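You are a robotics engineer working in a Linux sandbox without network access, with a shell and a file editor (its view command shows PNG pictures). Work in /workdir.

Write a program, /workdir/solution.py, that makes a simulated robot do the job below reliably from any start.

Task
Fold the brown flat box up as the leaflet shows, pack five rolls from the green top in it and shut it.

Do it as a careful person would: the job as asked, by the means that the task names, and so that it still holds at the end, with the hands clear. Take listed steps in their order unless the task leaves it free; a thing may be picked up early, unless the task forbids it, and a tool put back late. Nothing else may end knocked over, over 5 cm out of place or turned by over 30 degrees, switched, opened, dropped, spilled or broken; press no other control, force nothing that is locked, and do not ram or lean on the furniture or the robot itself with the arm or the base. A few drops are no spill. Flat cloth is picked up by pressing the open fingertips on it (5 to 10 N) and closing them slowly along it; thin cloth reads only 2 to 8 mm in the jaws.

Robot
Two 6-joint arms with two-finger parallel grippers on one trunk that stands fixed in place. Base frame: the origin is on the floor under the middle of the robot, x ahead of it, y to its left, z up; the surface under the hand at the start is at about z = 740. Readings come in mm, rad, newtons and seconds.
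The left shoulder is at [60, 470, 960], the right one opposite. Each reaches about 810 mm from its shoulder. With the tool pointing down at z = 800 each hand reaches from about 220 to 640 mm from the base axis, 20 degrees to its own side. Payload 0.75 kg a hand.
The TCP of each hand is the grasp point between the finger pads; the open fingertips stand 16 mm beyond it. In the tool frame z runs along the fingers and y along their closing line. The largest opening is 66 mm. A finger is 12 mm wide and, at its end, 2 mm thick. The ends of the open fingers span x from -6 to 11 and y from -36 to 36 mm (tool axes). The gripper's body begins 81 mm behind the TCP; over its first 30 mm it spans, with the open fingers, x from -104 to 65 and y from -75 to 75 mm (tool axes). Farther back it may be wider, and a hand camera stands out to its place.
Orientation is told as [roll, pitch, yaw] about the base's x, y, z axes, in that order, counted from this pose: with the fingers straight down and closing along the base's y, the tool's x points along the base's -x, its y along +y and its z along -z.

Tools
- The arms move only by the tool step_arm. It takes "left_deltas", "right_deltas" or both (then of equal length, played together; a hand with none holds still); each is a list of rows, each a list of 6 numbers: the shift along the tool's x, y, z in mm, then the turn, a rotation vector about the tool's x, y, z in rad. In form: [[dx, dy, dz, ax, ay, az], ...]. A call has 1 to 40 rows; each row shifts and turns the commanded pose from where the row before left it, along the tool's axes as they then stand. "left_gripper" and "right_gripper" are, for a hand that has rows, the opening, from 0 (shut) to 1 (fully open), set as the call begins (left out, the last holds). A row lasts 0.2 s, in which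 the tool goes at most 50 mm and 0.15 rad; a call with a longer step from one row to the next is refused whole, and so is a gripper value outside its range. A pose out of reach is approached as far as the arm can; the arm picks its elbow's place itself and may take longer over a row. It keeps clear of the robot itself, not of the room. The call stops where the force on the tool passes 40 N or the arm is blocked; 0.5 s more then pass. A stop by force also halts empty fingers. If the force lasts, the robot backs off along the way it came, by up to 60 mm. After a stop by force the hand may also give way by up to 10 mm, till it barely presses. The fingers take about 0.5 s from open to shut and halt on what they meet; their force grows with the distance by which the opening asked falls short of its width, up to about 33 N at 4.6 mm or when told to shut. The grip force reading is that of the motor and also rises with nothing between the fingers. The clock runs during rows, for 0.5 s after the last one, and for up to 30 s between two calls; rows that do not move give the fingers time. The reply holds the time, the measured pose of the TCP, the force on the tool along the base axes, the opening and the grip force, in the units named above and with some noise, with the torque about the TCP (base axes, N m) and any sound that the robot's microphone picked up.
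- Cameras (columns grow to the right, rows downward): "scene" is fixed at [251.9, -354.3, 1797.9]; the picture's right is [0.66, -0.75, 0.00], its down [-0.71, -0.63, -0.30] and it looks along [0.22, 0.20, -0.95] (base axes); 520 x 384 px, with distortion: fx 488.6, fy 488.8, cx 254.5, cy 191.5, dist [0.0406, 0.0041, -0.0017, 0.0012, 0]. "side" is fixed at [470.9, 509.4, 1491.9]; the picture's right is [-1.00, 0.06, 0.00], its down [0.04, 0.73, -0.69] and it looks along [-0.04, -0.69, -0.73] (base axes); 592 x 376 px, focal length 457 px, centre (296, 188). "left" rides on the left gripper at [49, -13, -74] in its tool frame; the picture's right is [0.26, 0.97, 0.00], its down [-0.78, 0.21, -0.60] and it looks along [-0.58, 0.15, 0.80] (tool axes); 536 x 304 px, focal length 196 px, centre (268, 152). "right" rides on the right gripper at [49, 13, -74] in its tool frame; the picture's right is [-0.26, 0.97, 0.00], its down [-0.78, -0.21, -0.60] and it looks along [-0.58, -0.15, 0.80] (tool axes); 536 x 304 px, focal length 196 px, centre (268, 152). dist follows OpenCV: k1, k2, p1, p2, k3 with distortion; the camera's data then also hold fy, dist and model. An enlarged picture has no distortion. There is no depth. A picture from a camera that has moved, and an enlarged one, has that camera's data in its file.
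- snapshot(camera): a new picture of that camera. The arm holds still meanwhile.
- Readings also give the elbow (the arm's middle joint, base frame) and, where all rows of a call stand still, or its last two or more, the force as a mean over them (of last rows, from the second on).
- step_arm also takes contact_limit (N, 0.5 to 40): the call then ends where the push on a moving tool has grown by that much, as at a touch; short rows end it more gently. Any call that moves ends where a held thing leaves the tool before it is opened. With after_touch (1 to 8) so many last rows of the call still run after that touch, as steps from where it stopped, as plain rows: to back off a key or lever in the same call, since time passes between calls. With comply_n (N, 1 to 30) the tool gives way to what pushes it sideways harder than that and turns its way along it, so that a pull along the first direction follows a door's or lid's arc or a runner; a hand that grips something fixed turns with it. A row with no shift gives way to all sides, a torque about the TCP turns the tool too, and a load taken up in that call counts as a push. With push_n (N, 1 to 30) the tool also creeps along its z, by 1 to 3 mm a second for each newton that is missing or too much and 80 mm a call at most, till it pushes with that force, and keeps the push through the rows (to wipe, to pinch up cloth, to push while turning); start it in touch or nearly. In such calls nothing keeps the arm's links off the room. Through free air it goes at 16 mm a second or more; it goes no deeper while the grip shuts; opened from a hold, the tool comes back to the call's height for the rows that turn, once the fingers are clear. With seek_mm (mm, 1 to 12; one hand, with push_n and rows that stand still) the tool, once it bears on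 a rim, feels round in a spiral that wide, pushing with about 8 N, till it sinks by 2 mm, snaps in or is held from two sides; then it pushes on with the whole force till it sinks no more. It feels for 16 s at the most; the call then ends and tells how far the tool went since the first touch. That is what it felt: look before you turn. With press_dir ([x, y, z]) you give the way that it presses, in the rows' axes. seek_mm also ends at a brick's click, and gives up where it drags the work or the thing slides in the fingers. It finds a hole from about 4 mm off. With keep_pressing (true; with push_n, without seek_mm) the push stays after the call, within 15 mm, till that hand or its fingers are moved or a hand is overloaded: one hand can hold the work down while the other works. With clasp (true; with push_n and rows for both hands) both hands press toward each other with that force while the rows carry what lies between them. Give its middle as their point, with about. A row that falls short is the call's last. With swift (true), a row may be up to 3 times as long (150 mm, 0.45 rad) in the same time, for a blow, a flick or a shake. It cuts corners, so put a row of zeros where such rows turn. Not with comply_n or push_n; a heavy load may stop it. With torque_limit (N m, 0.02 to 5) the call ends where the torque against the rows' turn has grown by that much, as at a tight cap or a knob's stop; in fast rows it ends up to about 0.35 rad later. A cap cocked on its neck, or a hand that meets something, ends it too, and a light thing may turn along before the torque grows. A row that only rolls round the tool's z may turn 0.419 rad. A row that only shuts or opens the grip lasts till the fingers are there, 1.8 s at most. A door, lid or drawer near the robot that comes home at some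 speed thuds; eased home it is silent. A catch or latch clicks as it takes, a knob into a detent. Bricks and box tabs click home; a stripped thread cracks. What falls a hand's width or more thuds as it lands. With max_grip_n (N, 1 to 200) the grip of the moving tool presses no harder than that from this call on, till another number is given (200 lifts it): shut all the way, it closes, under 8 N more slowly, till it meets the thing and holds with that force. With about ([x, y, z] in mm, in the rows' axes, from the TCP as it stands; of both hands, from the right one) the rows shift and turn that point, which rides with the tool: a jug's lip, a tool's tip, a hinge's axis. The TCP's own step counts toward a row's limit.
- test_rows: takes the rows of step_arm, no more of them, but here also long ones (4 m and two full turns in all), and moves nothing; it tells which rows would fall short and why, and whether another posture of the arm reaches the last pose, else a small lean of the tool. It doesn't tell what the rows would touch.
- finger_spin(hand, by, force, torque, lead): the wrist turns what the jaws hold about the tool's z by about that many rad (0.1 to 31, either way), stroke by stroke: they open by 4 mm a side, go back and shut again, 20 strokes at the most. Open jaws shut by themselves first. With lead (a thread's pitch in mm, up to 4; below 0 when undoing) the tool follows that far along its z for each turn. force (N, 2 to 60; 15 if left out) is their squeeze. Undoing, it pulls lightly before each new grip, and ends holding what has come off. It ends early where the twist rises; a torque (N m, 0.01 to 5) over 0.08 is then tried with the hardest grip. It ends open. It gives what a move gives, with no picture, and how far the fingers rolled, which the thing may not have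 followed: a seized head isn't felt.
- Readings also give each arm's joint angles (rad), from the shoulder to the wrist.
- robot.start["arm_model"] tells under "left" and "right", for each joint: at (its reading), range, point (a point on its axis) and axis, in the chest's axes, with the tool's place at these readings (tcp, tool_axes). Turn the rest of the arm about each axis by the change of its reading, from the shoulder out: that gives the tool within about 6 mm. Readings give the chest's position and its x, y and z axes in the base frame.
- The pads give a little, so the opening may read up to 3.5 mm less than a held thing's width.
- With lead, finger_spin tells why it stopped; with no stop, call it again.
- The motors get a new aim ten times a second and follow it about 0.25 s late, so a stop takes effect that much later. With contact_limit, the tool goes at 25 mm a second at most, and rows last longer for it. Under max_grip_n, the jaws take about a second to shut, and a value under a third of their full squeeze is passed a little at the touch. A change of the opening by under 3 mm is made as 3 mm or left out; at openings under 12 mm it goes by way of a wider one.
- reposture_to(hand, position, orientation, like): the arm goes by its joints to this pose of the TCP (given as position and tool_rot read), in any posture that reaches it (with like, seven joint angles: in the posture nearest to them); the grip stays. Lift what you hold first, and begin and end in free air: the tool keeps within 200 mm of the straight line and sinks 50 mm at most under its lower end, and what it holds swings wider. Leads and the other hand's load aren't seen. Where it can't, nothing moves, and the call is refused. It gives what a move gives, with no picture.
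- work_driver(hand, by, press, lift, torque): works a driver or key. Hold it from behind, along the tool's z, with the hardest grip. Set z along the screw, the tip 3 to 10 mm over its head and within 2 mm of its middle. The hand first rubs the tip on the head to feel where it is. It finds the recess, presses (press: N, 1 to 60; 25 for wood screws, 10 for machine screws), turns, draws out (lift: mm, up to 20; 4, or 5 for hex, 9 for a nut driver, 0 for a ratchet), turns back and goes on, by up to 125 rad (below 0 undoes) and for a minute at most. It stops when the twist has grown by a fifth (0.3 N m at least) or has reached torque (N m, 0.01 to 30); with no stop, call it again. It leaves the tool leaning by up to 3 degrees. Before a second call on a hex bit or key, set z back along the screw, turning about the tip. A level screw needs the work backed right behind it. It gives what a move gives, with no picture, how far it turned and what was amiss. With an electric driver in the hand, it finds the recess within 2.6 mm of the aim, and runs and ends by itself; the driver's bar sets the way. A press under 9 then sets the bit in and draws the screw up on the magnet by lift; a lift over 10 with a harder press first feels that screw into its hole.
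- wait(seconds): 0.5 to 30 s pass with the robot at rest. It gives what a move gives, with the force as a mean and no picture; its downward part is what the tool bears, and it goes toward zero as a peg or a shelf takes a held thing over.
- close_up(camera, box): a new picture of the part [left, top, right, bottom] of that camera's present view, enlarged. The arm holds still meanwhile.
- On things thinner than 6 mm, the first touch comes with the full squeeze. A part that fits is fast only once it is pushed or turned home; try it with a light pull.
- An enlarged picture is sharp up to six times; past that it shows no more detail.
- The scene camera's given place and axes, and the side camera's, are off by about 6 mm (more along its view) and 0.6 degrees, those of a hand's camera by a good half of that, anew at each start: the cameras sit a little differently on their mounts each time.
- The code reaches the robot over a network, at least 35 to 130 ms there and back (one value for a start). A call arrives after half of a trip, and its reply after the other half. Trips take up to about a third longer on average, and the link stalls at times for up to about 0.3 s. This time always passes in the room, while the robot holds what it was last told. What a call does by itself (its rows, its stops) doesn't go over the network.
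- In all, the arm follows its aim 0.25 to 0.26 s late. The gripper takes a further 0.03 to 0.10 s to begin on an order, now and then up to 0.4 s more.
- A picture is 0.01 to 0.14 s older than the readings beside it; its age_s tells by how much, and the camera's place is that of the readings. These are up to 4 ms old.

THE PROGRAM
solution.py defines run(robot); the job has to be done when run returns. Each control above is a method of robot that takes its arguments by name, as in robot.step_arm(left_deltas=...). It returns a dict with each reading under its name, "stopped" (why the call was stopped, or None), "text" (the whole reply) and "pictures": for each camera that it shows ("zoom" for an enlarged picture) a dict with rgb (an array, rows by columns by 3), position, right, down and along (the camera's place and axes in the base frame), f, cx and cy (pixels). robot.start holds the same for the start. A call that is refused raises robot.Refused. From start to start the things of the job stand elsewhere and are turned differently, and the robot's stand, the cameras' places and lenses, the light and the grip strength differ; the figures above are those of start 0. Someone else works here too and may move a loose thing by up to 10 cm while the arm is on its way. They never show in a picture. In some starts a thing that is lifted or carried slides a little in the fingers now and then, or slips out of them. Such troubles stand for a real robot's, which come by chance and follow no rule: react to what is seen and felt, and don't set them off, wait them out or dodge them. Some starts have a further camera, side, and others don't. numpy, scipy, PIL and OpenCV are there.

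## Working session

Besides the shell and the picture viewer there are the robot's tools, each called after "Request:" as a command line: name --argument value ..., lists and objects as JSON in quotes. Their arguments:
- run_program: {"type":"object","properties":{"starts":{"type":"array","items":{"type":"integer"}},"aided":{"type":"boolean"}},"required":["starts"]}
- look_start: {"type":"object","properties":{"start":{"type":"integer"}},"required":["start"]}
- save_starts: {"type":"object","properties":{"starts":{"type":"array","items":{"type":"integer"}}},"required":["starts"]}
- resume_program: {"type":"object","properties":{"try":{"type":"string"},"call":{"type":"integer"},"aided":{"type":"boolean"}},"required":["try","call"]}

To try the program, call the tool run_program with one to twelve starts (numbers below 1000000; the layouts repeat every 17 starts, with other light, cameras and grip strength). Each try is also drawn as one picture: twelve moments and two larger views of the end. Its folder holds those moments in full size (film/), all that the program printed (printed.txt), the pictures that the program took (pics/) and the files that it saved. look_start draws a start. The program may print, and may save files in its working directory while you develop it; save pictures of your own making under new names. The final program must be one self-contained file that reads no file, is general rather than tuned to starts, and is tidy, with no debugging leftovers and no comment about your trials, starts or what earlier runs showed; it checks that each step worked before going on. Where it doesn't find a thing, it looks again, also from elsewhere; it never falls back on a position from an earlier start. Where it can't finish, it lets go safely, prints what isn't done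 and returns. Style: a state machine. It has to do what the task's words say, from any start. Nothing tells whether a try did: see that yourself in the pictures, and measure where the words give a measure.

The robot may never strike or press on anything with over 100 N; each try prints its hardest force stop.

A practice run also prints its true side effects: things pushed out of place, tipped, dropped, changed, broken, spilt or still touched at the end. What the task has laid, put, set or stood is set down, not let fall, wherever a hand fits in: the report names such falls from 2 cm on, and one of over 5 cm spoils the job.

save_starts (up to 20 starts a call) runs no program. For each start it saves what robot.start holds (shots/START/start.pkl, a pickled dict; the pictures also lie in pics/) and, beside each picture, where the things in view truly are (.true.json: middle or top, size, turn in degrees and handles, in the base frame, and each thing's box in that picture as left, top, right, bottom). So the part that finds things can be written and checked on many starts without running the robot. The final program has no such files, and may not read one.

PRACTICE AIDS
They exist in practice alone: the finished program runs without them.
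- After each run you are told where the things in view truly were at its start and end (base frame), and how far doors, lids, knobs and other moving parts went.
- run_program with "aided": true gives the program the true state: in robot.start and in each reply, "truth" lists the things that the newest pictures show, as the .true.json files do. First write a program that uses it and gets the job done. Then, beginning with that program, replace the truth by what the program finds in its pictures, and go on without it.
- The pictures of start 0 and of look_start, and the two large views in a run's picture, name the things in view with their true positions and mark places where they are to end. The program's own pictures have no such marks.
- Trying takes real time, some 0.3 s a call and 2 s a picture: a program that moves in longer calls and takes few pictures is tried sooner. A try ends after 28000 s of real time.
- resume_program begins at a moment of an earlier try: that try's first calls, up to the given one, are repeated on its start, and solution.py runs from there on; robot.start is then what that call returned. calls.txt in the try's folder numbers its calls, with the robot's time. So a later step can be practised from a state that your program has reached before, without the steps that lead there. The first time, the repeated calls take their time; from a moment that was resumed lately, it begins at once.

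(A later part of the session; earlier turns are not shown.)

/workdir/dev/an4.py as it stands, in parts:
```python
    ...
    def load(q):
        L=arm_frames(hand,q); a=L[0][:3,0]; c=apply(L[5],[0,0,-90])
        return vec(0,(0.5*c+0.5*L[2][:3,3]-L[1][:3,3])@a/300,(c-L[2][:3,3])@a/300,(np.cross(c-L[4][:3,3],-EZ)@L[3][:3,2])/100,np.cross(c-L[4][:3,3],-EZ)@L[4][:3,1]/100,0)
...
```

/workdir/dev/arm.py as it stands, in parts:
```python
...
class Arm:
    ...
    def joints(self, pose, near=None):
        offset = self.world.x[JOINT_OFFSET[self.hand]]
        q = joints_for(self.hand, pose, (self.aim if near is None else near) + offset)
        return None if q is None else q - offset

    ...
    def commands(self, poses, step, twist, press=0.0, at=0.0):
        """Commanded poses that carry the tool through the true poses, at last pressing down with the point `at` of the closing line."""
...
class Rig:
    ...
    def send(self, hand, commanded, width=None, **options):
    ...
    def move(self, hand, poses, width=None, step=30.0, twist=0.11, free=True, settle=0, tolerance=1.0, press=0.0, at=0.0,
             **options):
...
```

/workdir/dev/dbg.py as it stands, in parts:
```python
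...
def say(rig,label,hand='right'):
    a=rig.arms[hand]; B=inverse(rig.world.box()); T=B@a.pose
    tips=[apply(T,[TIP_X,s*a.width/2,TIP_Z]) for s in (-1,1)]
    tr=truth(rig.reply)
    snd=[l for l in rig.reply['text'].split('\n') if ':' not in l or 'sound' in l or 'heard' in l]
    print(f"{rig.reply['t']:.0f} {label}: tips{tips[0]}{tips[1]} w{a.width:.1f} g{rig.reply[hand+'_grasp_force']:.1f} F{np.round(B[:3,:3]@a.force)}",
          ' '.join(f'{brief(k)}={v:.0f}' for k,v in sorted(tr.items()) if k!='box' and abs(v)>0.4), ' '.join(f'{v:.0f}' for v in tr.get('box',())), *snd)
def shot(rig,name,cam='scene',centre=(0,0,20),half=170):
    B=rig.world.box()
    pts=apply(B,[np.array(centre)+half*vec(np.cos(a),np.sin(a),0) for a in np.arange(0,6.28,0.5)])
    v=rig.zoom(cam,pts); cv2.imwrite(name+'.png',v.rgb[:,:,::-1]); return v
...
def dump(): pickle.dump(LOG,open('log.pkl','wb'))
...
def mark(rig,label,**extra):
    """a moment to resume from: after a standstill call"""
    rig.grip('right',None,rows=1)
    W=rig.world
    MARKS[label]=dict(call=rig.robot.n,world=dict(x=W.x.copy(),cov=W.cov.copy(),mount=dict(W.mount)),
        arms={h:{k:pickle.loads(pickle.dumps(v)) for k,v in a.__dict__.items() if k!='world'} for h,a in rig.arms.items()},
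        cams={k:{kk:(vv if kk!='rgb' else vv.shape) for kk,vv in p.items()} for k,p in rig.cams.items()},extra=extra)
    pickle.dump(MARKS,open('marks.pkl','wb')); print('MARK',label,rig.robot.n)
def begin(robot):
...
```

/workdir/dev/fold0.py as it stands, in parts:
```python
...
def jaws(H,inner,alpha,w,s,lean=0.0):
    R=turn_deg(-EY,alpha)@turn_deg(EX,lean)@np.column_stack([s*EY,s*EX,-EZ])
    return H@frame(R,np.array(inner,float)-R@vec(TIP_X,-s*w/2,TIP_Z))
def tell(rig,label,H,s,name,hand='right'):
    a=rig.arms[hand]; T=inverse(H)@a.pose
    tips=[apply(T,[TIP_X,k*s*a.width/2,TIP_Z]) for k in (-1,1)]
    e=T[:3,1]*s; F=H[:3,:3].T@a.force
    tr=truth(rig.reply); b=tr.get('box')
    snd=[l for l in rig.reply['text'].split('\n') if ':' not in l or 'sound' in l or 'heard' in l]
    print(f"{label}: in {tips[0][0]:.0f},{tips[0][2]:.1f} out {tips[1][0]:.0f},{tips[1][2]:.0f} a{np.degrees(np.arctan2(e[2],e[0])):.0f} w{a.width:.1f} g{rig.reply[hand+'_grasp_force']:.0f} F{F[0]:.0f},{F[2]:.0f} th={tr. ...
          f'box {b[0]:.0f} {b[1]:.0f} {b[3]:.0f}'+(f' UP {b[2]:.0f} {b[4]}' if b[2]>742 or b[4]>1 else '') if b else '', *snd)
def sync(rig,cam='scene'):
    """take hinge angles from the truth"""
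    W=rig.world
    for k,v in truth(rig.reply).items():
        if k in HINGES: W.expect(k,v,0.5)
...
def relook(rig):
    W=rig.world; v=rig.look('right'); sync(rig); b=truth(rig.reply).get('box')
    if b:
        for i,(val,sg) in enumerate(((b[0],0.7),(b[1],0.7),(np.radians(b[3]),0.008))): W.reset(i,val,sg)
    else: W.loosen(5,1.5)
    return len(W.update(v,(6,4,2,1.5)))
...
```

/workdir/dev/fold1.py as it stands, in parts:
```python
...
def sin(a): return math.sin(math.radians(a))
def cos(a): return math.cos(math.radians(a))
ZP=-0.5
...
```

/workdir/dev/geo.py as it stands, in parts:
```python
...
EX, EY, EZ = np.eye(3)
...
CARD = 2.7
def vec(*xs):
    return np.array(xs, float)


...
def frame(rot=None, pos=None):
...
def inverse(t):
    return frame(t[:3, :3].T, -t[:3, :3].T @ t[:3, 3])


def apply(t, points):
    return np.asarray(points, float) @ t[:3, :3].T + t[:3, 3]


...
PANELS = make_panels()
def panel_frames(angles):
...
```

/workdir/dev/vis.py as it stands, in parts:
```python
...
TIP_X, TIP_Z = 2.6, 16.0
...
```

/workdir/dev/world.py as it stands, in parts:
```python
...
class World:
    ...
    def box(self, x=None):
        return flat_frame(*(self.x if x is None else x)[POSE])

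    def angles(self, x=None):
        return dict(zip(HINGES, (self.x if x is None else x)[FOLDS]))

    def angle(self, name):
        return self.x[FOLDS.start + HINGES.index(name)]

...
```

```bash
cd /workdir/dev; cat dbg.py fold0.py fold1.py e7.py build.py
```

```text
from arm import *
np.set_printoptions(linewidth=200,suppress=True,precision=1)
SHORT={'right side':'near side','left side':'far side','right front ear':'near front ear','left front ear':'far front ear','right back ear':'near back ear','left back ear':'far back ear','front wall':'front','wall top':'rim','inner wall':'inner','back wall':'back','lid':'lid','lid flap':'tuck','right lid wing':'near wing','left lid wing':'far wing'}
def truth(reply):
    out={}
    for t in reply.get('truth',[]):
        n=t['name']
        if n=='brown flat box': out['box']=(*t['centre'],(t['yaw']+360)%360-180,t['tilt'])
        elif 'now' in t and n.startswith('brown'): out[SHORT.get(n[15:],n[15:])]=t['now']
    return out
def brief(n): return ''.join(w[0] for w in n.split()).upper() if ' ' in n else n
def say(rig,label,hand='right'):
    a=rig.arms[hand]; B=inverse(rig.world.box()); T=B@a.pose
    tips=[apply(T,[TIP_X,s*a.width/2,TIP_Z]) for s in (-1,1)]
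    tr=truth(rig.reply)
    snd=[l for l in rig.reply['text'].split('\n') if ':' not in l or 'sound' in l or 'heard' in l]
    print(f"{rig.reply['t']:.0f} {label}: tips{tips[0]}{tips[1]} w{a.width:.1f} g{rig.reply[hand+'_grasp_force']:.1f} F{np.round(B[:3,:3]@a.force)}",
          ' '.join(f'{brief(k)}={v:.0f}' for k,v in sorted(tr.items()) if k!='box' and abs(v)>0.4), ' '.join(f'{v:.0f}' for v in tr.get('box',())), *snd)
def shot(rig,name,cam='scene',centre=(0,0,20),half=170):
    B=rig.world.box()
    pts=apply(B,[np.array(centre)+half*vec(np.cos(a),np.sin(a),0) for a in np.arange(0,6.28,0.5)])
    v=rig.zoom(cam,pts); cv2.imwrite(name+'.png',v.rgb[:,:,::-1]); return v
def hand_shot(rig,name,hand='right'):
    v=rig.look(hand); cv2.imwrite(name+'.png',v.rgb[:,:,::-1]); return v
def aided_start(robot):
    rig=Rig(robot); W=rig.world
    b=truth(robot.start)['box']; W.x[POSE]=b[0],b[1],np.radians(b[3])
    W.cov[POSE,POSE]=np.diag([1,1,0.01**2])
    for cam in ('scene','right'):
        v=rig.view(cam,robot.start['pictures'][cam]); print(cam,len(W.update(v,(24,16,8,4,2,1.5))))
    rig.move('left',frame(DOWN,[300,400,1050]))
    B=W.box()
    for p,yaw,tilt in (((-60,-120,130),80,(0,0)),((-20,0,110),20,(20,0)),((-100,-30,110),90,(-10,15))):
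        rig.move('right',B@frame(turn(np.radians([*tilt,0]))@turn_deg(EZ,yaw)@DOWN,p))
        print(len(W.update(rig.look('right'),(12,8,4,2,1.5))),np.degrees(W.x[JOINT_OFFSET['right']]),W.x[POSE],rig.arms['right'].miss())
    return rig
def tip_shot(rig,name,s,hand='right',half=40):
    a=rig.arms[hand]; v=rig.view(hand,rig.cams[hand]); v.pose=rig.world.camera(v)
    c=v.pixels(apply(inverse(rig.world.mount[hand]),[TIP_X,s*a.width/2,TIP_Z]))
    r=rig.robot.close_up(camera=hand,box=[int(c[0]-half),int(c[1]-half*.6),int(c[0]+half),int(c[1]+half*.6)])
    cv2.imwrite(name+'.png',r['pictures']['zoom']['rgb'][:,:,::-1])

LOG=[]
_send=Rig.send
def send_logged(self,hand,commanded,width=None,**o):
    r=_send(self,hand,commanded,width,**o); a=self.arms[hand]
    LOG.append(dict(hand=hand,t=r['t'],cmd=joints_for(hand,a.sent,a.q),q=a.q.copy(),aim=a.aim.copy(),way=a.way.copy(),run=a.run_up.copy(),press=a.press,F=np.array(r[hand+'_ft_force']),T=np.array(r[hand+'_ft_torque'])))
    return r
Rig.send=send_logged
def dump(): pickle.dump(LOG,open('log.pkl','wb'))
def quiet(): print('\n'.join(['.'*200]*16))

class Counted:
    def __init__(self,robot,n=0): self._r=robot; self.n=n; self.start=robot.start; self.Refused=robot.Refused
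    def __getattr__(self,k):
        f=getattr(self._r,k)
        def g(**kw):
            self.n+=1
            return f(**kw)
        return g
MARKS={}
def mark(rig,label,**extra):
    """a moment to resume from: after a standstill call"""
    rig.grip('right',None,rows=1)
    W=rig.world
    MARKS[label]=dict(call=rig.robot.n,world=dict(x=W.x.copy(),cov=W.cov.copy(),mount=dict(W.mount)),
        arms={h:{k:pickle.loads(pickle.dumps(v)) for k,v in a.__dict__.items() if k!='world'} for h,a in rig.arms.items()},
        cams={k:{kk:(vv if kk!='rgb' else vv.shape) for kk,vv in p.items()} for k,p in rig.cams.items()},extra=extra)
    pickle.dump(MARKS,open('marks.pkl','wb')); print('MARK',label,rig.robot.n)
def begin(robot):
    if STATE is None: return aided_start(Counted(robot))
    import base64,zlib
    m=pickle.loads(zlib.decompress(base64.b64decode(STATE)))
    rig=Rig(Counted(robot,m['call'])); rig.world.__dict__.update(m['world'])
    for h,a in rig.arms.items(): a.__dict__.update(m['arms'][h]); a.read(robot.start)
    rig.cams={k:dict(p,rgb=np.zeros(p['rgb'],np.uint8)) for k,p in m['cams'].items()}
    rig.extra=m['extra']
    return rig
from dbg import *
FLAP={'near side':(53.2,0),'far side':(53.2,0),'near wing':(44.7,-227),'far wing':(44.7,-227),'tuck':(45.1,0),'inner':(50.5,0)}
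def hinge_frame(name,angles,along=0.0):
    """Origin on the crease; x outward in the parent's plane, z the parent's inner normal."""
    parent,point,axis,_=PANELS[name]
    a=vec(*axis,0)
    return panel_frames(angles)[parent]@frame(np.column_stack([np.cross(EZ,a),-a,EZ]),vec(*point,0)+np.abs(a)*along)
def jaws(H,inner,alpha,w,s,lean=0.0):
    R=turn_deg(-EY,alpha)@turn_deg(EX,lean)@np.column_stack([s*EY,s*EX,-EZ])
    return H@frame(R,np.array(inner,float)-R@vec(TIP_X,-s*w/2,TIP_Z))
def tell(rig,label,H,s,name,hand='right'):
    a=rig.arms[hand]; T=inverse(H)@a.pose
    tips=[apply(T,[TIP_X,k*s*a.width/2,TIP_Z]) for k in (-1,1)]
    e=T[:3,1]*s; F=H[:3,:3].T@a.force
    tr=truth(rig.reply); b=tr.get('box')
    snd=[l for l in rig.reply['text'].split('\n') if ':' not in l or 'sound' in l or 'heard' in l]
    print(f"{label}: in {tips[0][0]:.0f},{tips[0][2]:.1f} out {tips[1][0]:.0f},{tips[1][2]:.0f} a{np.degrees(np.arctan2(e[2],e[0])):.0f} w{a.width:.1f} g{rig.reply[hand+'_grasp_force']:.0f} F{F[0]:.0f},{F[2]:.0f} th={tr.get(name)}",
          f'box {b[0]:.0f} {b[1]:.0f} {b[3]:.0f}'+(f' UP {b[2]:.0f} {b[4]}' if b[2]>742 or b[4]>1 else '') if b else '', *snd)
def sync(rig,cam='scene'):
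    """take hinge angles from the truth"""
    W=rig.world
    for k,v in truth(rig.reply).items():
        if k in HINGES: W.expect(k,v,0.5)
def best_sign(A,H):
    def cost(s):
        q=A.joints(jaws(H,(0,0,20),0,66,s))
        return 99 if q is None else abs(q[5])
    return min((1,-1),key=cost)
h='right'
def relook(rig):
    W=rig.world; v=rig.look('right'); sync(rig); b=truth(rig.reply).get('box')
    if b:
        for i,(val,sg) in enumerate(((b[0],0.7),(b[1],0.7),(np.radians(b[3]),0.008))): W.reset(i,val,sg)
    else: W.loosen(5,1.5)
    return len(W.update(v,(6,4,2,1.5)))
def place(rig,name):
    return rig.world.box()@hinge_frame(name,rig.world.angles(),FLAP[name][1])
def drag(rig,goal,P=10,v=-40):
    A=rig.arms[h]; W=rig.world; B=W.box()
    def T(B,z): return B@frame(DOWN,(TIP_X,v,z+TIP_Z))
    rig.move(h,T(B,70),66,max_grip_n=200); relook(rig); B=W.box()
    rig.move(h,T(B,10),step=20)
    rig.send(h,A.commands([T(B,2)],4,0.1)+A.commands([T(B,1)],0.5,0.1,P)+A.commands([T(goal,1)],15,0.05,P)+A.commands([T(goal,5)],2,0.1)+A.commands([T(goal,80)],30,0.1))
    relook(rig); print('dragged',W.x[:2],np.degrees(W.x[2]),'goal',goal[:2,3],np.degrees(yaw_of(goal)))
from fold0 import *
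FLAP['far side']=(53.2,45)
FLAP['far wing']=(44.7,-245)
def sin(a): return math.sin(math.radians(a))
def cos(a): return math.cos(math.radians(a))
ZP=-0.5
TOP=34
def goto_station(rig,goal,tol=12,v=-40):
    W=rig.world
    for k in range(4):
        if np.linalg.norm(W.box()[:2,3]-goal[:2,3])<tol and abs(yaw_of(W.box())-yaw_of(goal))<0.06: return
        drag(rig,goal,v=v)
def hover(rig,name,pose_of,w,top):
    A=rig.arms[h]; H=place(rig,name); s=best_sign(A,H)
    goal=pose_of(H,s,top)
    if np.linalg.norm(A.pose[:2,3]-goal[:2,3])>70 or A.pose[:3,1]@goal[:3,1]<0.8:
        up=A.pose.copy(); up[2,3]=max(up[2,3],850)
        rig.move(h,[up,pose_of(H,s,95)],w,max_grip_n=200)
    rig.move(h,goal,w,max_grip_n=200)
    relook(rig); H=place(rig,name)
    return H,s
def pin_force(H):
    out=unit(H[:2,3]-SHOULDER[h][:2])@H[:2,0]
    return np.interp(out,(-0.7,0,0.7),(10,13,17))
def land(rig,name,d,w,P,tilt,top,at):
    A=rig.arms[h]
    H,s=hover(rig,name,lambda H,s,z:jaws(H,(-d,0,z),tilt,w,s),w,top)
    rig.move(h,jaws(H,(-d,0,top),tilt,w,s),settle=1)
    rig.move(h,jaws(H,(-d,0,5),tilt,w,s),step=15,settle=2,tolerance=0.8)
    rig.send(h,A.commands([jaws(H,(-d,0,ZP+0.5),tilt,w,s)],4,0.1)+A.commands([jaws(H,(-d,0,ZP),tilt,w,s)],0.3,0.1,P,-s*w*at)); tell(rig,'down',H,s,name)
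    return H,s
def span(L,d,th,a):
    over=L*sin(th-a)-d*sin(a)-1.35*cos(a)
    return (L*cos(th)+d)*cos(a)+(L*sin(th)-1.35)*sin(a)+1.35*sin(th-a)-0.087*over, over
def resync(rig):
    A=rig.arms[h]; r=rig.reply
    rig.reply=rig.robot.reposture_to(hand=h,position=list(r[h+'_position']),orientation=list(r[h+'_tool_rot']))
    A.sent=pose_read(r,h); A.read(rig.reply); A.aim=A.q.copy(); A.lag=A.q-joints_for(h,A.sent,A.q); A.press=0
def pushing(pose,n):
    return dict(push_n=n,press_dir=[float(x) for x in -pose[2,:3]],keep_pressing=True)
PUSH=11
def inner_tip(rig,H,s):
    A=rig.arms[h]
    return apply(inverse(H)@A.pose,[TIP_X,-s*A.width/2,TIP_Z])
def leave(rig,H,s,name,d,back,top):
    A=rig.arms[h]; w=A.width
    rig.move(h,jaws(H,(-d,0,ZP),back,w,s),twist=0.09,step=9,press=6,at=-s*w/2); tell(rig,'back',H,s,name)
    rig.send(h,A.commands([jaws(H,(-d,0,ZP),min(back,5),66,s)],25,0.14,2,-s*33)+A.commands([jaws(H,(-d,0,5),4,66,s)],5,0.1)
             +A.commands([jaws(H,(-d,0,top),4,66,s)],25,0.1),66,max_grip_n=200)
    tell(rig,'up',H,s,name); sync(rig); t=rig.reply['t']; print('  miss',A.pose[:3,3]-rig.world.tool(h,A.aim)[:3,3]); resync(rig); print('  resync',rig.reply['t']-t)
def lever(rig,name):
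    W=rig.world; A=rig.arms[h]; L=FLAP[name][0]; th=max(W.angle(name),0)
    top=max(L*sin(th)+14,30)
    d=min(61-span(L,0,th,0)[0],18 if th>8 else 12)
    w=min(span(L,d,th,0)[0]+5,66)
    print('LEVER',name,round(th),round(d))
    H,s=land(rig,name,d,w,14,-2.4 if th<6 else -1.5,top,0.25 if th<6 else 0.45)
    rig.grip(h,w-22,rows=1,max_grip_n=7); tell(rig,'grip',H,s,name)
    w0=A.width; d=-inner_tip(rig,H,s)[0]; P=pin_force(H); a=0
    if rig.reply['right_grasp_force']>2:
        a=20
        rig.send(h,A.commands([jaws(H,(-d,0,ZP),6,w0,s)],5,0.025,P,-s*w0/2)+A.commands([jaws(H,(-d,0,ZP),16,w0-1-th/8,s)],5,0.03,P,-s*w0/2),**pushing(jaws(H,(0,0,0),7,w0,s),PUSH)); tell(rig,'half',H,s,name)
        if A.width>w0-13:
            rig.move(h,jaws(H,(-d,0,ZP),TOP,w0-2-th/4,s),step=5,twist=0.035,press=P,at=-s*w0/2,**pushing(jaws(H,(0,0,0),25,w0,s),PUSH)); tell(rig,'rolled',H,s,name)
        else: a=8
    leave(rig,H,s,name,d,a,L+12)
def squeeze(rig,name,last=118):
    W=rig.world; A=rig.arms[h]; L=FLAP[name][0]; th=W.angle(name)
    d=min(60.5-span(L,0,th,0)[0],L-12)
    print('SQUEEZE',name,round(th),round(d))
    w=min(span(L,d,th,0)[0]+6,66)
    H,s=land(rig,name,d,w,13,2,L*sin(th)+14,0.5); P=pin_force(H)
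    over=span(L,d,th,0)[1]
    path=[(a,min(last,a+math.degrees(math.asin(min((over+d*sin(a)+1.35*cos(a))/L,1))))) for a in (4,14,24,TOP)]
    path+=[(TOP,t) for t in np.linspace(path[-1][1],last,math.ceil((last-path[-1][1])/16)+1)[1:]]
    for a,t in path:
        w=span(L,d,t,a)[0]
        p=jaws(H,(-d,0,ZP),a,w,s)
        rig.move(h,p,w,twist=0.04,step=5,press=P+(t>90)*3,at=-s*w/2,max_grip_n=20,**pushing(between(A.pose,p,0.5),PUSH+(t>80)*4)); tell(rig,f'a{a} t{t:.0f} w{w:.0f}',H,s,name)
    leave(rig,H,s,name,d,6,L+12)
def astride(H,r,t,a,w,s,lean=0):
    """the middle between the fingertips on the flap, r from the crease"""
    mid=vec(r*cos(t),0,r*sin(t)+ZP-0.8)
    return jaws(H,mid-w/2*vec(cos(a),0,sin(a)),a,w,s,lean)
def best_lean(A,H,s):
    return max((0,10,-10),key=lambda l:min(min(abs(A.joints(jaws(H,(-20,0,30),a,2,s,l))[4]) for a in (25,32,39,46,52)),0.4)-abs(l)*1e-3)
def crease(rig,name,end=167,force=15):
    W=rig.world; A=rig.arms[h]; L=FLAP[name][0]; th=W.angle(name)
    r=L-13; a0=max(th-90,-12); H=place(rig,name); lean=best_lean(A,H,best_sign(A,H))
    print('CREASE',name,round(th),lean)
    w=np.interp(th,(40,75),(44,26))
    H,s=hover(rig,name,lambda H,s,z:shift(0,0,z-L)@astride(H,L,th,a0,w,s,lean),w,L+18)
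    rig.move(h,[shift(0,0,14)@astride(H,L-6,th,a0,w,s,lean),astride(H,r-2,th,a0,w,s,lean)],step=12,settle=1); tell(rig,'astride',H,s,name)
    rig.move(h,[astride(H,r-2,th+(a0+90-th)*k,a0,2,s,lean) for k in (0,0.5,1)],0,step=12,free=False); tell(rig,'grip',H,s,name)
    top=141 if L>50 else 138
    rig.move(h,[astride(H,r,t,t-90,2,s,lean) for t in np.linspace(a0+95,top,14)],free=False,press=2); tell(rig,f'top',H,s,name)
    def on(t,a,w):
        p=vec(r*cos(t)+1.0*sin(t),0,r*sin(t)-1.0*cos(t)+ZP-0.8)
        return jaws(H,p-w*vec(cos(a),0,sin(a)),a,w,s,lean*a/50)
    rig.move(h,on(top,top-92,12),12,free=False,press=7,at=s*6); tell(rig,f'open',H,s,name)
    rig.move(h,on(top+3,32,22),22,twist=0.06,free=False,press=10,at=s*11); tell(rig,f'open',H,s,name)
    for t in np.linspace(top+3,end,4 if end>155 else 2)[1:]:
        a=math.degrees(math.asin((r*sin(t)-3)/22))*0.5 if t>155 else 18
        rig.move(h,on(t,a,22),step=5,twist=0.07,press=np.interp(t,(top,end),(10,force)),at=s*11); tell(rig,f'flat{t:.0f}',H,s,name)
    rig.move(h,[on(t,10,22) for t in (140,120,100)]+[shift(0,0,30)@on(88,5,22)],step=8,free=False); tell(rig,'up',H,s,name); sync(rig)
def edge_pose(H,L,t,a,g,w,s,lean=0):
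    """the outer pad on the flap's edge, g from its tip"""
    tip=vec(L*cos(t)+1.35*sin(t)+g*sin(a),0,L*sin(t)-1.35*cos(t)-g*cos(a)+ZP-0.8)
    return jaws(H,tip-w*vec(cos(a),0,sin(a)),a,w,s,lean)
def scoop(rig,name,top=125,a0=-12):
    W=rig.world; A=rig.arms[h]; L=FLAP[name][0]; th=W.angle(name)
    H=place(rig,name); lean=0
    g=min(L*sin(th)-2.5,24)
    need=lambda t:(g*math.tan(math.radians(90+a0-t))+2.7/max(sin(t-a0),0.3))
    w=min(need(th)+14,66)
    print('SCOOP',name,round(th),round(g),round(w))
    H,s=hover(rig,name,lambda H,s,z:shift(0,0,z)@H@shift(6,0,0)@inverse(H)@edge_pose(H,L,th,a0,g,w,s),w,g+18)
    out=H@shift(6,0,0)@inverse(H)
    rig.move(h,[shift(0,0,g)@out@edge_pose(H,L,th,a0,g,w,s),out@edge_pose(H,L,th,a0,g,w,s)],step=12,settle=1); tell(rig,'astride',H,s,name)
    for t in np.linspace(th,90+a0,4):
        w=need(t)
        rig.move(h,edge_pose(H,L,t,a0,g,w,s),w-3 if t<89+a0 else 0,step=12,free=False); tell(rig,f't{t:.0f} w{w:.0f}',H,s,name)
    w=A.width
    rig.move(h,[edge_pose(H,L,t,t-90,g,w,s) for t in np.linspace(90+a0,top,10)],free=False,press=2); tell(rig,f'top',H,s,name)
    rest=0.59*(top-15)
    rig.move(h,[edge_pose(H,L,t,t-90,g,w,s) for t in np.linspace(top,max(rest+8,90+a0),6)],free=False); tell(rig,f'back',H,s,name)
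    rig.grip(h,40,rows=1); rig.move(h,shift(0,0,40)@A.pose); tell(rig,'up',H,s,name); sync(rig)
def fold(rig,name,target=85,**kw):
    for k in range(8):
        th=rig.world.angle(name)
        if th>target: break
        if th<24: lever(rig,name)
        elif th<43: squeeze(rig,name)
        else: crease(rig,name,**kw)
from fold1 import *
def run(robot):
  try:
    rig=begin(robot); W=rig.world
    for name,x,n in (('far side',410,1),('near side',435,1),('far wing',420,1),('tuck',420,1)):
        goto_station(rig,flat_frame(x,-335,0))
        for k in range(4):
            if W.angle(name)<12: lever(rig,name)
        mark(rig,name)
        scoop(rig,name)
  finally:
    dump(); print(' '*2600)
import sys,re,pickle,base64,zlib,glob
args=sys.argv[1:]; state=None
if args and '@' in args[-1]:
    run,label=args.pop().split('@'); d=glob.glob(f'/workdir/runs/{int(run):03d}_*')[0]
    m=pickle.load(open(d+'/marks.pkl','rb'))[label]; print('resume',d.split('/')[-1],m['call'])
    state=base64.b64encode(zlib.compress(pickle.dumps(m))).decode()
if args[0]=='+': args=['geo','vis','rob0','world','arm','dbg','fold0']+args[1:]
out=[]
for f in args:
    s=open('/workdir/dev/'+f+'.py').read()
    s=re.sub(r'^from \w+ import \*\n','',s,flags=re.M)
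    out.append(s.strip('\n')+'\n')
open('/workdir/solution.py','w').write('\n\n'.join(out)+f'\nSTATE={state!r}\n')
```

```bash
cd /workdir; ls; ls tmp | head -50; ls start0/pics; ls runs/022*/ | head -30
```

```text
dev
last.sh
p.sh
pics
runs
shots
solution.py
start0
tmp
a.png
b.png
blank.png
cal14.pkl
m.png
m1.png
m2.png
000_left.json
000_left.png
000_right.json
000_right.png
000_scene.json
000_scene.png
000_side.json
000_side.png
calls.txt
film
film.png
log.pkl
marks.pkl
pics
printed.txt
solution.py
```

View /workdir/start0/pics/000_scene.png

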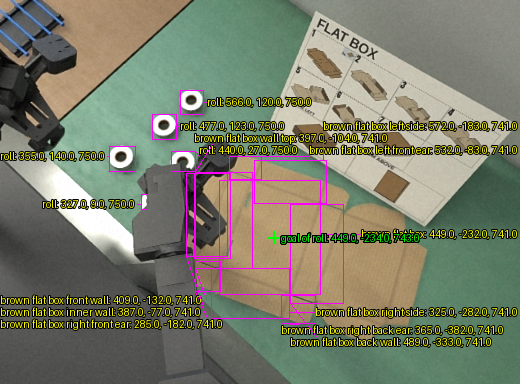

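```bash
cd /workdir; ls -la tmp pics | head -30; python3 -c "
import json
d=json.load(open('shots/2/pics/000_scene.true.json')) if __import__('os').path.exists('shots/2/pics/000_scene.true.json') else None
import glob
print(glob.glob('shots/2/*')+glob.glob('shots/2/pics/*'))
if d:
  for t in (d if isinstance(d,list) else d.get('things',d)): print(t)
"; ls runs; cat runs/022*/printed.txt | cut -c1-150 | head -80
```

```text
pics:
total 8
drwxr-xr-x 2 agent agent 4096 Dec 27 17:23 .
drwxr-xr-x 8 agent agent 4096 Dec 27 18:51 ..

tmp:
total 9576
drwxr-xr-x 2 agent agent    4096 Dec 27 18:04 .
drwxr-xr-x 8 agent agent    4096 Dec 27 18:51 ..
-rw-r--r-- 1 agent agent 1817562 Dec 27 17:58 a.png
-rw-r--r-- 1 agent agent 1438268 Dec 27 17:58 b.png
-rw-r--r-- 1 agent agent 1149349 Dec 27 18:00 blank.png
-rw-r--r-- 1 agent agent   50182 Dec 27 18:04 cal14.pkl
-rw-r--r-- 1 agent agent  369358 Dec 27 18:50 m.png
-rw-r--r-- 1 agent agent 2678386 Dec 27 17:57 m1.png
-rw-r--r-- 1 agent agent 2279757 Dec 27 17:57 m2.png
['shots/2/start.pkl', 'shots/2/pics', 'shots/2/pics/000_scene.png', 'shots/2/pics/000_left.json', 'shots/2/pics/000_left.png', 'shots/2/pics/000_side.true.json', 'shots/2/pics/000_scene.json', 'shots/2/pics/000_scene.true.json', 'shots/2/pics/000_right.true.json', 'shots/2/pics/000_right.png', 'shots/2/pics/000_left.true.json', 'shots/2/pics/000_side.json', 'shots/2/pics/000_right.json', 'shots/2/pics/000_side.png']
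{'name': 'brown flat box', 'centre': [435.0, -249.0, 741.0], 'size': [213.0, 163.0, 3.0], 'yaw': 179.0, 'tilt': 0, 'foot_top_z': [740.0, 743.0], 'box': [230, 167, 328, 259]}
{'name': 'roll', 'centre': [347.0, 76.0, 750.0], 'size': [54.0, 53.0, 20.0], 'yaw': -33.0, 'tilt': 0, 'foot_top_z': [740.0, 760.0], 'box': [174, 131, 194, 152]}
{'name': 'brown flat box inside', 'top': [435.0, -250.0, 743.0], 'size': [186.0, 126.0], 'yaw': 179.0}
{'name': 'roll', 'centre': [310.0, -24.0, 750.0], 'size': [54.0, 53.0, 20.0], 'yaw': -65.0, 'tilt': 0, 'foot_top_z': [740.0, 760.0], 'box': [184, 165, 204, 186]}
{'name': 'roll', 'centre': [440.0, -20.0, 750.0], 'size': [54.0, 53.0, 20.0], 'yaw': 10.0, 'tilt': 0, 'foot_top_z': [740.0, 760.0], 'box': [220, 138, 240, 158]}
{'name': 'roll', 'centre': [447.0, 82.0, 750.0], 'size': [54.0, 53.0, 20.0], 'yaw': 29.0, 'tilt': 0, 'foot_top_z': [740.0, 760.0], 'box': [201, 110, 220, 131]}
{'name': 'roll', 'centre': [556.0, 22.0, 750.0], 'size': [54.0, 53.0, 20.0], 'yaw': 82.0, 'tilt': 0, 'foot_top_z': [740.0, 760.0], 'box': [245, 104, 263, 124]}
{'name': 'brown flat box right side', 'centre': [302.0, -246.0, 741.0], 'moves': 'turns', 'axis': [0.02, 1.0, 0.0], 'pivot': [329.0, -247.0, 741.0], 'now': 0.0, 'shut_open': [90.0, 0.0], 'box': [216, 212, 266, 270]}
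{'name': 'brown flat box front wall', 'centre': [437.0, -140.0, 741.0], 'moves': 'turns', 'axis': [1.0, -0.02, 0.0], 'pivot': [437.0, -167.0, 741.0], 'now': -0.0, 'shut_open': [90.0, 0.0], 'box': [219, 161, 292, 211]}
{'name': 'brown flat box back wall', 'centre': [433.0, -357.0, 741.0], 'moves': 'turns', 'axis': [-1.0, 0.02, 0.0], 'pivot': [434.0, -330.0, 741.0], 'now': -0.0, 'shut_open': [90.0, 0.0], 'box': [267, 213, 341, 275]}
{'name': 'brown flat box right front ear', 'centre': [304.0, -139.0, 741.0], 'handles': [[309.0, -116.0, 741.0]], 'moves': 'turns', 'axis': [1.0, -0.02, 0.0], 'pivot': [303.0, -168.0, 741.0], 'now': -0.0, 'shut_open': [90.0, 0.0], 'box': [207, 196, 230, 223]}
{'name': 'brown flat box wall top', 'centre': [438.0, -111.0, 741.0], 'moves': 'turns', 'axis': [1.0, -0.02, 0.0], 'pivot': [438.0, -114.0, 741.0], 'now': -0.0, 'shut_open': [90.0, 0.0], 'box': [219, 185, 232, 196]}
{'name': 'brown flat box right back ear', 'centre': [300.0, -354.0, 741.0], 'handles': [[304.0, -376.0, 741.0]], 'moves': 'turns', 'axis': [-1.0, 0.02, 0.0], 'pivot': [300.0, -324.0, 741.0], 'now': 0.0, 'shut_open': [90.0, 0.0], 'box': [250, 259, 278, 286]}
{'name': 'brown flat box inner wall', 'centre': [438.0, -81.0, 741.0], 'handles': [[439.0, -63.0, 741.0]], 'moves': 'turns', 'axis': [1.0, -0.02, 0.0], 'pivot': [438.0, -107.0, 741.0], 'now': -0.0, 'shut_open': [90.0, 0.0], 'box': [209, 148, 253, 193]}
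{'name': 'brown flat box left side', 'centre': [568.0, -251.0, 741.0], 'moves': 'turns', 'axis': [-0.02, -1.0, 0.0], 'pivot': [542.0, -251.0, 741.0], 'now': 0.0, 'shut_open': [90.0, 0.0], 'box': [293, 157, 343, 212]}
{'name': 'brown flat box left front ear', 'centre': [570.0, -144.0, 741.0], 'handles': [[560.0, -121.0, 741.0]], 'moves': 'turns', 'axis': [1.0, -0.02, 0.0], 'pivot': [570.0, -173.0, 741.0], 'now': -0.0, 'shut_open': [90.0, 0.0], 'box': [289, 152, 307, 167]}
002_start4
003_start15
004_start14
005_start14
006_start14
007_start14
008_start8
009_start8
010_start2
011_start2
012_start2
013_start2
014_start2
015_start2
016_start2
017_start2
018_start2
019_start2
020_start2
021_start2
022_start2
dragged [ 415.  -332.3] -0.15959462943133784 goal [ 410. -335.] 0.0
LEVER far side 0 8
down: in -8,-2.4 out 58,-5 a-2 w65.4 g0 F5,18 th=0.2 box 415 -332 0
grip: in -5,-2.3 out 54,-5 a-2 w58.9 g7 F4,21 th=0.2 box 417 -332 0
half: in -3,-1.3 out 41,11 a16 w46.4 g0 F7,16 th=0.3 box 418 -332 -1
rolled: in -2,0.2 out 33,24 a34 w42.2 g0 F0,15 th=0.3 box 418 -331 -1
back: in -3,-0.9 out 38,14 a20 w42.9 g0 F-14,17 th=0.3 box 418 -331 -1
up: in -3,59.8 out 62,65 a4 w65.7 g0 F-2,-7 th=0.5 box 418 -331 0
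  miss [ 1.6  0.3 -5.1]
  resync 0.8000000000000043
LEVER far side 0 8
down: in -6,-2.2 out 60,-5 a-2 w65.7 g0 F-3,21 th=0.5 box 418 -331 0
grip: in -4,-2.2 out 54,-5 a-2 w57.8 g5 F2,22 th=0.6 box 420 -331 0
half: in -7,-0.9 out 47,14 a15 w56.2 g6 F17,16 th=20.0 box 415 -331 -1
rolled: in -7,0.4 out 37,30 a33 w53.2 g5 F8,12 th=37.3 box 412 -331 -2
back: in -6,-0.8 out 38,15 a19 w46.7 g0 F-15,16 th=14.0 box 410 -332 -2
up: in -7,60.1 out 58,64 a3 w65.7 g0 F-3,-7 th=14.0 box 410 -331 -2
  miss [-3.3 -2.4 -5.6]
  resync 0.7999999999999972
MARK far side 53
SCOOP far side 14 10 41
astride: in 16,6.3 out 56,-2 a-12 w41.4 g0 F-7,-3 th=14.0 box 410 -331 -2
t14 w27: in 25,4.3 out 50,-1 a-12 w25.5 g3 F-15,5 th=13.0 box 412 -331 -2
t35 w13: in 24,17.0 out 36,14 a-13 w12.5 g12 F16,-4 th=30.0 box 403 -333 -2
t57 w7: in 20,30.0 out 27,29 a-13 w6.8 g18 F20,-2 th=49.6 box 404 -332 -2
t78 w3: in 7,39.6 out 9,39 a-12 w2.3 g33 F18,2 th=72.4 box 404 -331 -2
top: in -25,34.7 out -23,36 a35 w1.9 g33 F5,2 th=125.0 box 409 -332 -3
back: in 9,40.9 out 11,41 a-12 w1.9 g33 F-14,5 th=77.5 box 411 -336 -2
up: in -12,78.9 out 27,70 a-13 w39.9 g0 F-4,-7 th=63.7 box 411 -336 -2
dragged [ 428.6 -334. ] -1.8426407538211265 goal [ 435. -335.] 0.0
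LEVER near side 0 8
down: in -11,0.4 out 54,-3 a-3 w65.4 g0 F-2,16 th=0.2 box 429 -334 -2
grip: in -10,0.1 out 54,-3 a-3 w63.8 g5 F1,22 th=0.2 box 428 -334 -2
half: in -6,0.1 out 51,17 a17 w59.3 g8 F11,17 th=21.2 box 427 -334 -2
rolled: in -4,-0.2 out 33,24 a33 w44.5 g0 F12,17 th=5.6 box 426 -333 -1
back: in -6,-0.3 out 36,15 a20 w44.5 g0 F-2,14 th=5.6 box 428 -333 -2
up: in -11,61.6 out 55,66 a4 w66.1 g0 F1,-8 th=5.6 box 434 -332 -1
  miss [ 1.1  0.4 -3.6]
  resync 0.8000000000000114
LEVER near side 6 8
down: in -9,0.0 out 57,-3 a-2 w65.7 g0 F7,19 th=5.6 box 434 -332 -1
grip: in -8,0.0 out 54,-3 a-3 w61.9 g5 F4,21 th=5.6 box 432 -332 -1
half: in -7,-0.2 out 51,17 a16 w60.4 g6 F11,17 th=28.2 box 432 -331 -1
rolled: in -7,0.0 out 41,32 a34 w57.4 g5 F14,16 th=48.9 box 432 -331 -1
back: in -0,1.5 out 45,18 a20 w47.9 g4 F-6,-3 th=22.7 box 439 -332 -1
up: in -8,68.1 out 58,73 a4 w65.7 g0 F2,-7 th=20.6 box 442 -333 -2
  miss [0.4 0.3 3.1]
  resync 0.799999999999983
MARK near side 99
SCOOP near side 21 16 44
astride: in 8,9.4 out 52,-0 a-12 w44.8 g0 F-2,3 th=20.6 box 442 -333 -2
t21 w30: in 17,6.9 out 45,1 a-12 w28.5 g2 F-3,4 th=19.6 box 442 -332 -2
STOPPED stopped in row 2 (right hand): the held thing left the tool; the commanded pose is now the measured one
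t40 w16: in 20,23.3 out 31,21 a-12 w11.0 g25 F3,3 th=44.4 box 444 -331 -2
t59 w8: in 15,31.7 out 22,30 a-13 w6.8 g13 F4,-8 th=55.5 box 446 -331 -2
t78 w3: in 1,39.7 out 7,38 a-13 w6.5 g11 F5,-7 th=55.5 box 459 -330 -2 UP 746 2
top: in -27,29.6 out -25,31 a34 w1.9 g33 F12,3 th=122.8 box 448 -327 -1
back: in 2,37.2 out 4,37 a-12 w1.9 g33 F-9,-5 th=77.3 box 446 -331 -2
up: in -16,85.4 out 22,76 a-13 w39.9 g0 F2,-8 th=63.2 box 446 -331 -2
dragged [ 424.8 -334. ] -2.0738335018863183 goal [ 420. -335.] 0.0
LEVER far wing 1 12
down: in -12,-1.9 out 50,-4 a-2 w61.9 g1 F4,22 th=0.9 box 425 -334 -2
grip: in -11,-2.1 out 45,-5 a-3 w56.6 g5 F1,24 th=0.9 box 425 -334 -2
half: in -11,-0.6 out 42,15 a16 w54.7 g5 F13,14 th=24.7 box 425 -334 -2
rolled: in -6,1.3 out 27,24 a35 w40.3 g0 F-1,10 th=13.8 box 427 -334 -2
back: in -6,-0.6 out 32,14 a21 w40.7 g0 F-12,17 th=13.8 box 428 -333 -2
up: in -11,52.8 out 55,58 a4 w65.7 g0 F-3,-6 th=13.8 box 427 -333 -2
  miss [ 0.5  0.5 -3.7]
  resync 0.8000000000000114
MARK far wing 130
SCOOP far wing 14 8 37
astride: in 12,5.9 out 48,-2 a-12 w36.9 g0 F20,-4 th=13.8 box 427 -333 -2
t14 w23: in 23,4.9 out 43,1 a-12 w19.8 g1 F-18,3 th=12.7 box 427 -333 -2
t35 w11: in 22,17.3 out 32,15 a-13 w9.5 g11 F20,-6 th=27.4 box 422 -332 -2 UP 743 1
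t57 w6: in 17,27.9 out 24,27 a-12 w6.5 g24 F20,-5 th=38.6 box 419 -332 -2 UP 744 1
t78 w3: in 4,33.7 out 10,32 a-12 w6.1 g22 F19,-4 th=38.7 box 405 -333 -2 UP 747 3
STOPPED stopped in row 9 (right hand): the held thing left the tool; the commanded pose is now the measured one
top: in -20,27.0 out -20,27 a26 w0.0 g24 F1,0 th=19.1 box 379 -328 -2
                                                                                                                                                      
Traceback (most recent call last):
```

```bash
cd /workdir/dev; cat > ear.py <<'EOF'
from fold1 import *
def face_points(name,z,step=2.0):
    c=np.array(PANELS[name][3],np.float32)
    lo,hi=c.min(0),c.max(0)
    g=np.array([(u,v) for u in np.linspace(lo[0],hi[0],int((hi[0]-lo[0])/step)+1) for v in np.linspace(lo[1],hi[1],int((hi[1]-lo[1])/step)+1)])
    g=g[[cv2.pointPolygonTest(c,(float(u),float(v)),True)>-0.01 for u,v in g]]
    return np.column_stack([g,np.full(len(g),z)])
def gap_for(points,pose,s):
    """opening at which the outer finger meets the points; pose is that of shut jaws on the pin"""
    p=apply(inverse(pose),points); t=TIP_Z-p[:,2]
    ok=(t>0)&(p[:,0]>-2.1-0.35*t)&(p[:,0]<7.2+0.22*t)
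    return (s*p[ok,1]-0.087*t[ok]).max() if ok.any() else 0.0
def corner(name):
    s=1 if 'far' in name else -1; e=1 if 'front' in name else -1
    return vec(s*106.5,e*78.2,CARD/2),e*EY,-s*EX
def ear_stage(rig,name,psi,rho,P=12,roll=5,lean=0,wend=3):
    W=rig.world; A=rig.arms[h]; th0=W.angle(name); O,X,Y=corner(name)
    way=lambda g:cos(g)*X+sin(g)*Y
    pin=O+rho*way(psi)
    face=face_points(name,-CARD/2)
    def ear(t): return panel_frames({**W.angles(),name:t})[name]
    def pose(g,w,s,z=ZP,a=roll):
        c=way(g); H=frame(np.column_stack([c,np.cross(EZ,c),EZ]),pin)
        k=np.sign(np.cross(c,EZ)@way(psi))
        return jaws(H,(0,0,z),a,w,s,k*lean)
    def tip_on_ear(g):
        top=apply(ear(th0),vec(np.sign(O[0])*157.7,O[1],0))
        p=apply(inverse(ear(th0)),vec(*(pin+64*way(g))[:2],top[2]))
        return abs(p[1])-78.2 if p[1]*O[1]>0 else -99,-p[2]
    g0=max(g for g in range(-120,90) if tip_on_ear(g)[1]>11 and 5<tip_on_ear(g)[0]<45)
    B=W.box()
    s=min((1,-1),key=lambda s:max(abs(A.joints(B@pose(g,30,s))[5]) for g in (g0,psi-90)))
    print('EAR',name,round(th0),'g0',g0,np.round(tip_on_ear(g0)))
    up=A.pose.copy(); up[2,3]=max(up[2,3],840)
    rig.move(h,[up,B@pose(g0,64,s,85,2),B@pose(g0,64,s,66,2)],64,max_grip_n=200); relook(rig); B=W.box()
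    rig.move(h,B@pose(g0,64,s,60,2),settle=1)
    rig.send(h,A.commands([B@pose(g0,64,s,4,3)],15,0.1)+A.commands([B@pose(g0,64,s,ZP+0.5,3)],3,0.1)+A.commands([B@pose(g0,64,s,ZP,3)],0.3,0.1,P,-s*32))
    tell(rig,'down',B@pose(g0,0,s,0,0)@frame(np.column_stack([s*EY,s*EX,-EZ]),(TIP_X,0,TIP_Z)),s,name)
    def step(t,extra=0):
        g=min((t+psi)/2-90,g0+(t-th0)*1.0)
        w=max(gap_for(apply(ear(t),face),pose(g,0,s),s)+extra,wend)
        w=min(w,64)
        rig.move(h,B@pose(g,w,s),w,step=4,twist=0.11,press=P,at=-s*w/2,max_grip_n=20)
        tell(rig,f't{t:.0f} g{g:.0f} w{w:.0f}',B@pose(g,0,s,0,0)@frame(np.column_stack([s*EY,s*EX,-EZ]),(TIP_X,0,TIP_Z)),s,name)
        return g,w
    for t in np.linspace(th0,psi,5)[1:]: step(t)
    rest=0.59*(psi-15)
    step(psi-25); g,w=step(rest,5)
    rig.move(h,[B@pose(g,w,s,3),B@pose(g,w,s,70)],step=20,free=False); sync(rig); say(rig,'up')
EOF
cat > e12.py <<'EOF'
from ear import *
def run(robot):
  try:
    rig=begin(robot); W=rig.world
    for name in ('near front ear','far front ear','far back ear','near back ear'):
        ear_stage(rig,name,112,32)
        ear_stage(rig,name,150,46,wend=8)
        mark(rig,name)
    shot(rig,'ears')
  finally:
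    dump(); print(' '*2600)
EOF
python3 build.py + fold1 ear e12 21@sides
```

```text
resume 021_start2 194
```

Request:
resume_program --try "021_start2" --call 194 --aided true

```text
start 2: the program ran to its end; ended at 410 s after 100 calls; force stops 0; side effects: none; picture: runs/023_start2/film.png
truly, at the start (base frame, mm): brown flat box middle [435.0, -249.0, 741.0], turned 179.0 degrees; roll middle [347.0, 76.0, 750.0], turned -33.0 degrees; brown flat box inside top [435.0, -250.0, 743.0], turned 179.0 degrees; roll middle [310.0, -24.0, 750.0], turned -65.0 degrees; roll middle [440.0, -20.0, 750.0], turned 10.0 degrees; roll middle [447.0, 82.0, 750.0], turned 29.0 degrees; roll middle [556.0, 22.0, 750.0], turned 82.0 degrees; brown flat box right side middle [302.0, -246.0, 741.0], turned to 0.0 degrees (shut 90.0, open 0.0); brown flat box front wall middle [437.0, -140.0, 741.0], turned to -0.0 degrees (shut 90.0, open 0.0); brown flat box back wall middle [433.0, -357.0, 741.0], turned to -0.0 degrees (shut 90.0, open 0.0); brown flat box right front ear middle [304.0, -139.0, 741.0], turned to -0.0 degrees (shut 90.0, open 0.0); brown flat box wall top middle [438.0, -111.0, 741.0], turned to -0.0 degrees (shut 90.0, open 0.0); brown flat box right back ear middle [300.0, -354.0, 741.0], turned to 0.0 degrees (shut 90.0, open 0.0); brown flat box inner wall middle [438.0, -81.0, 741.0], turned to -0.0 degrees (shut 90.0, open 0.0); brown flat box left side middle [568.0, -251.0, 741.0], turned to 0.0 degrees (shut 90.0, open 0.0); brown flat box left front ear middle [570.0, -144.0, 741.0], turned to -0.0 degrees (shut 90.0, open 0.0)
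truly, at the end (base frame, mm): brown flat box middle [428.0, -332.0, 741.0], turned -171.0 degrees; roll middle [347.0, 76.0, 750.0], turned -33.0 degrees; brown flat box inside top [429.0, -333.0, 743.0], turned -171.0 degrees; roll middle [310.0, -24.0, 750.0], turned -65.0 degrees; roll middle [440.0, -20.0, 750.0], turned 10.0 degrees; roll middle [447.0, 82.0, 750.0], turned 29.0 degrees; roll middle [556.0, 22.0, 750.0], turned 82.0 degrees; brown flat box right back ear middle [353.0, -442.0, 773.0], turned to 51.3 degrees (shut 90.0, open 0.0); brown flat box right side middle [316.0, -350.0, 767.0], turned to 73.2 degrees (shut 90.0, open 0.0); brown flat box back wall middle [446.0, -438.0, 741.0], turned to 0.0 degrees (shut 90.0, open 0.0); brown flat box left back ear middle [535.0, -410.0, 775.0], turned to 56.3 degrees (shut 90.0, open 0.0); brown flat box right lid wing middle [342.0, -563.0, 742.0], turned to 0.3 degrees (shut 90.0, open 0.0); brown flat box right front ear middle [324.0, -254.0, 774.0], turned to 57.6 degrees (shut 90.0, open 0.0); brown flat box lid middle [462.0, -540.0, 741.0], turned to -0.0 degrees (shut 90.0, open 0.0); brown flat box left side middle [542.0, -313.0, 767.0], turned to 70.0 degrees (shut 90.0, open 0.0); brown flat box front wall middle [411.0, -225.0, 742.0], turned to 0.1 degrees (shut 90.0, open 0.0)
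truly, parts that move: brown flat box right side turns from 90 (shut) to 0 (open) degrees: 0 at the start, 0 to 141.6 on the way, 73.2 at the end; brown flat box front wall turns from 90 (shut) to 0 (open) degrees: -0 at the start, -0 to 0.7 on the way, 0.1 at the end; brown flat box back wall turns from 90 (shut) to 0 (open) degrees: -0 at the start, -1 to 0.2 on the way, 0 at the end; brown flat box right front ear turns from 90 (shut) to 0 (open) degrees: -0 at the start, -9.3 to 145.3 on the way, 57.6 at the end; brown flat box wall top turns from 90 (shut) to 0 (open) degrees: -0 at the start, -0.1 to 0.2 on the way, 0.1 at the end; brown flat box right back ear turns from 90 (shut) to 0 (open) degrees: 0 at the start, -9.4 to 128.4 on the way, 51.3 at the end; brown flat box inner wall turns from 90 (shut) to 0 (open) degrees: -0 at the start, -0 to -0 on the way, 0 at the end; brown flat box left side turns from 90 (shut) to 0 (open) degrees: 0 at the start, 0 to 141.6 on the way, 70 at the end
```

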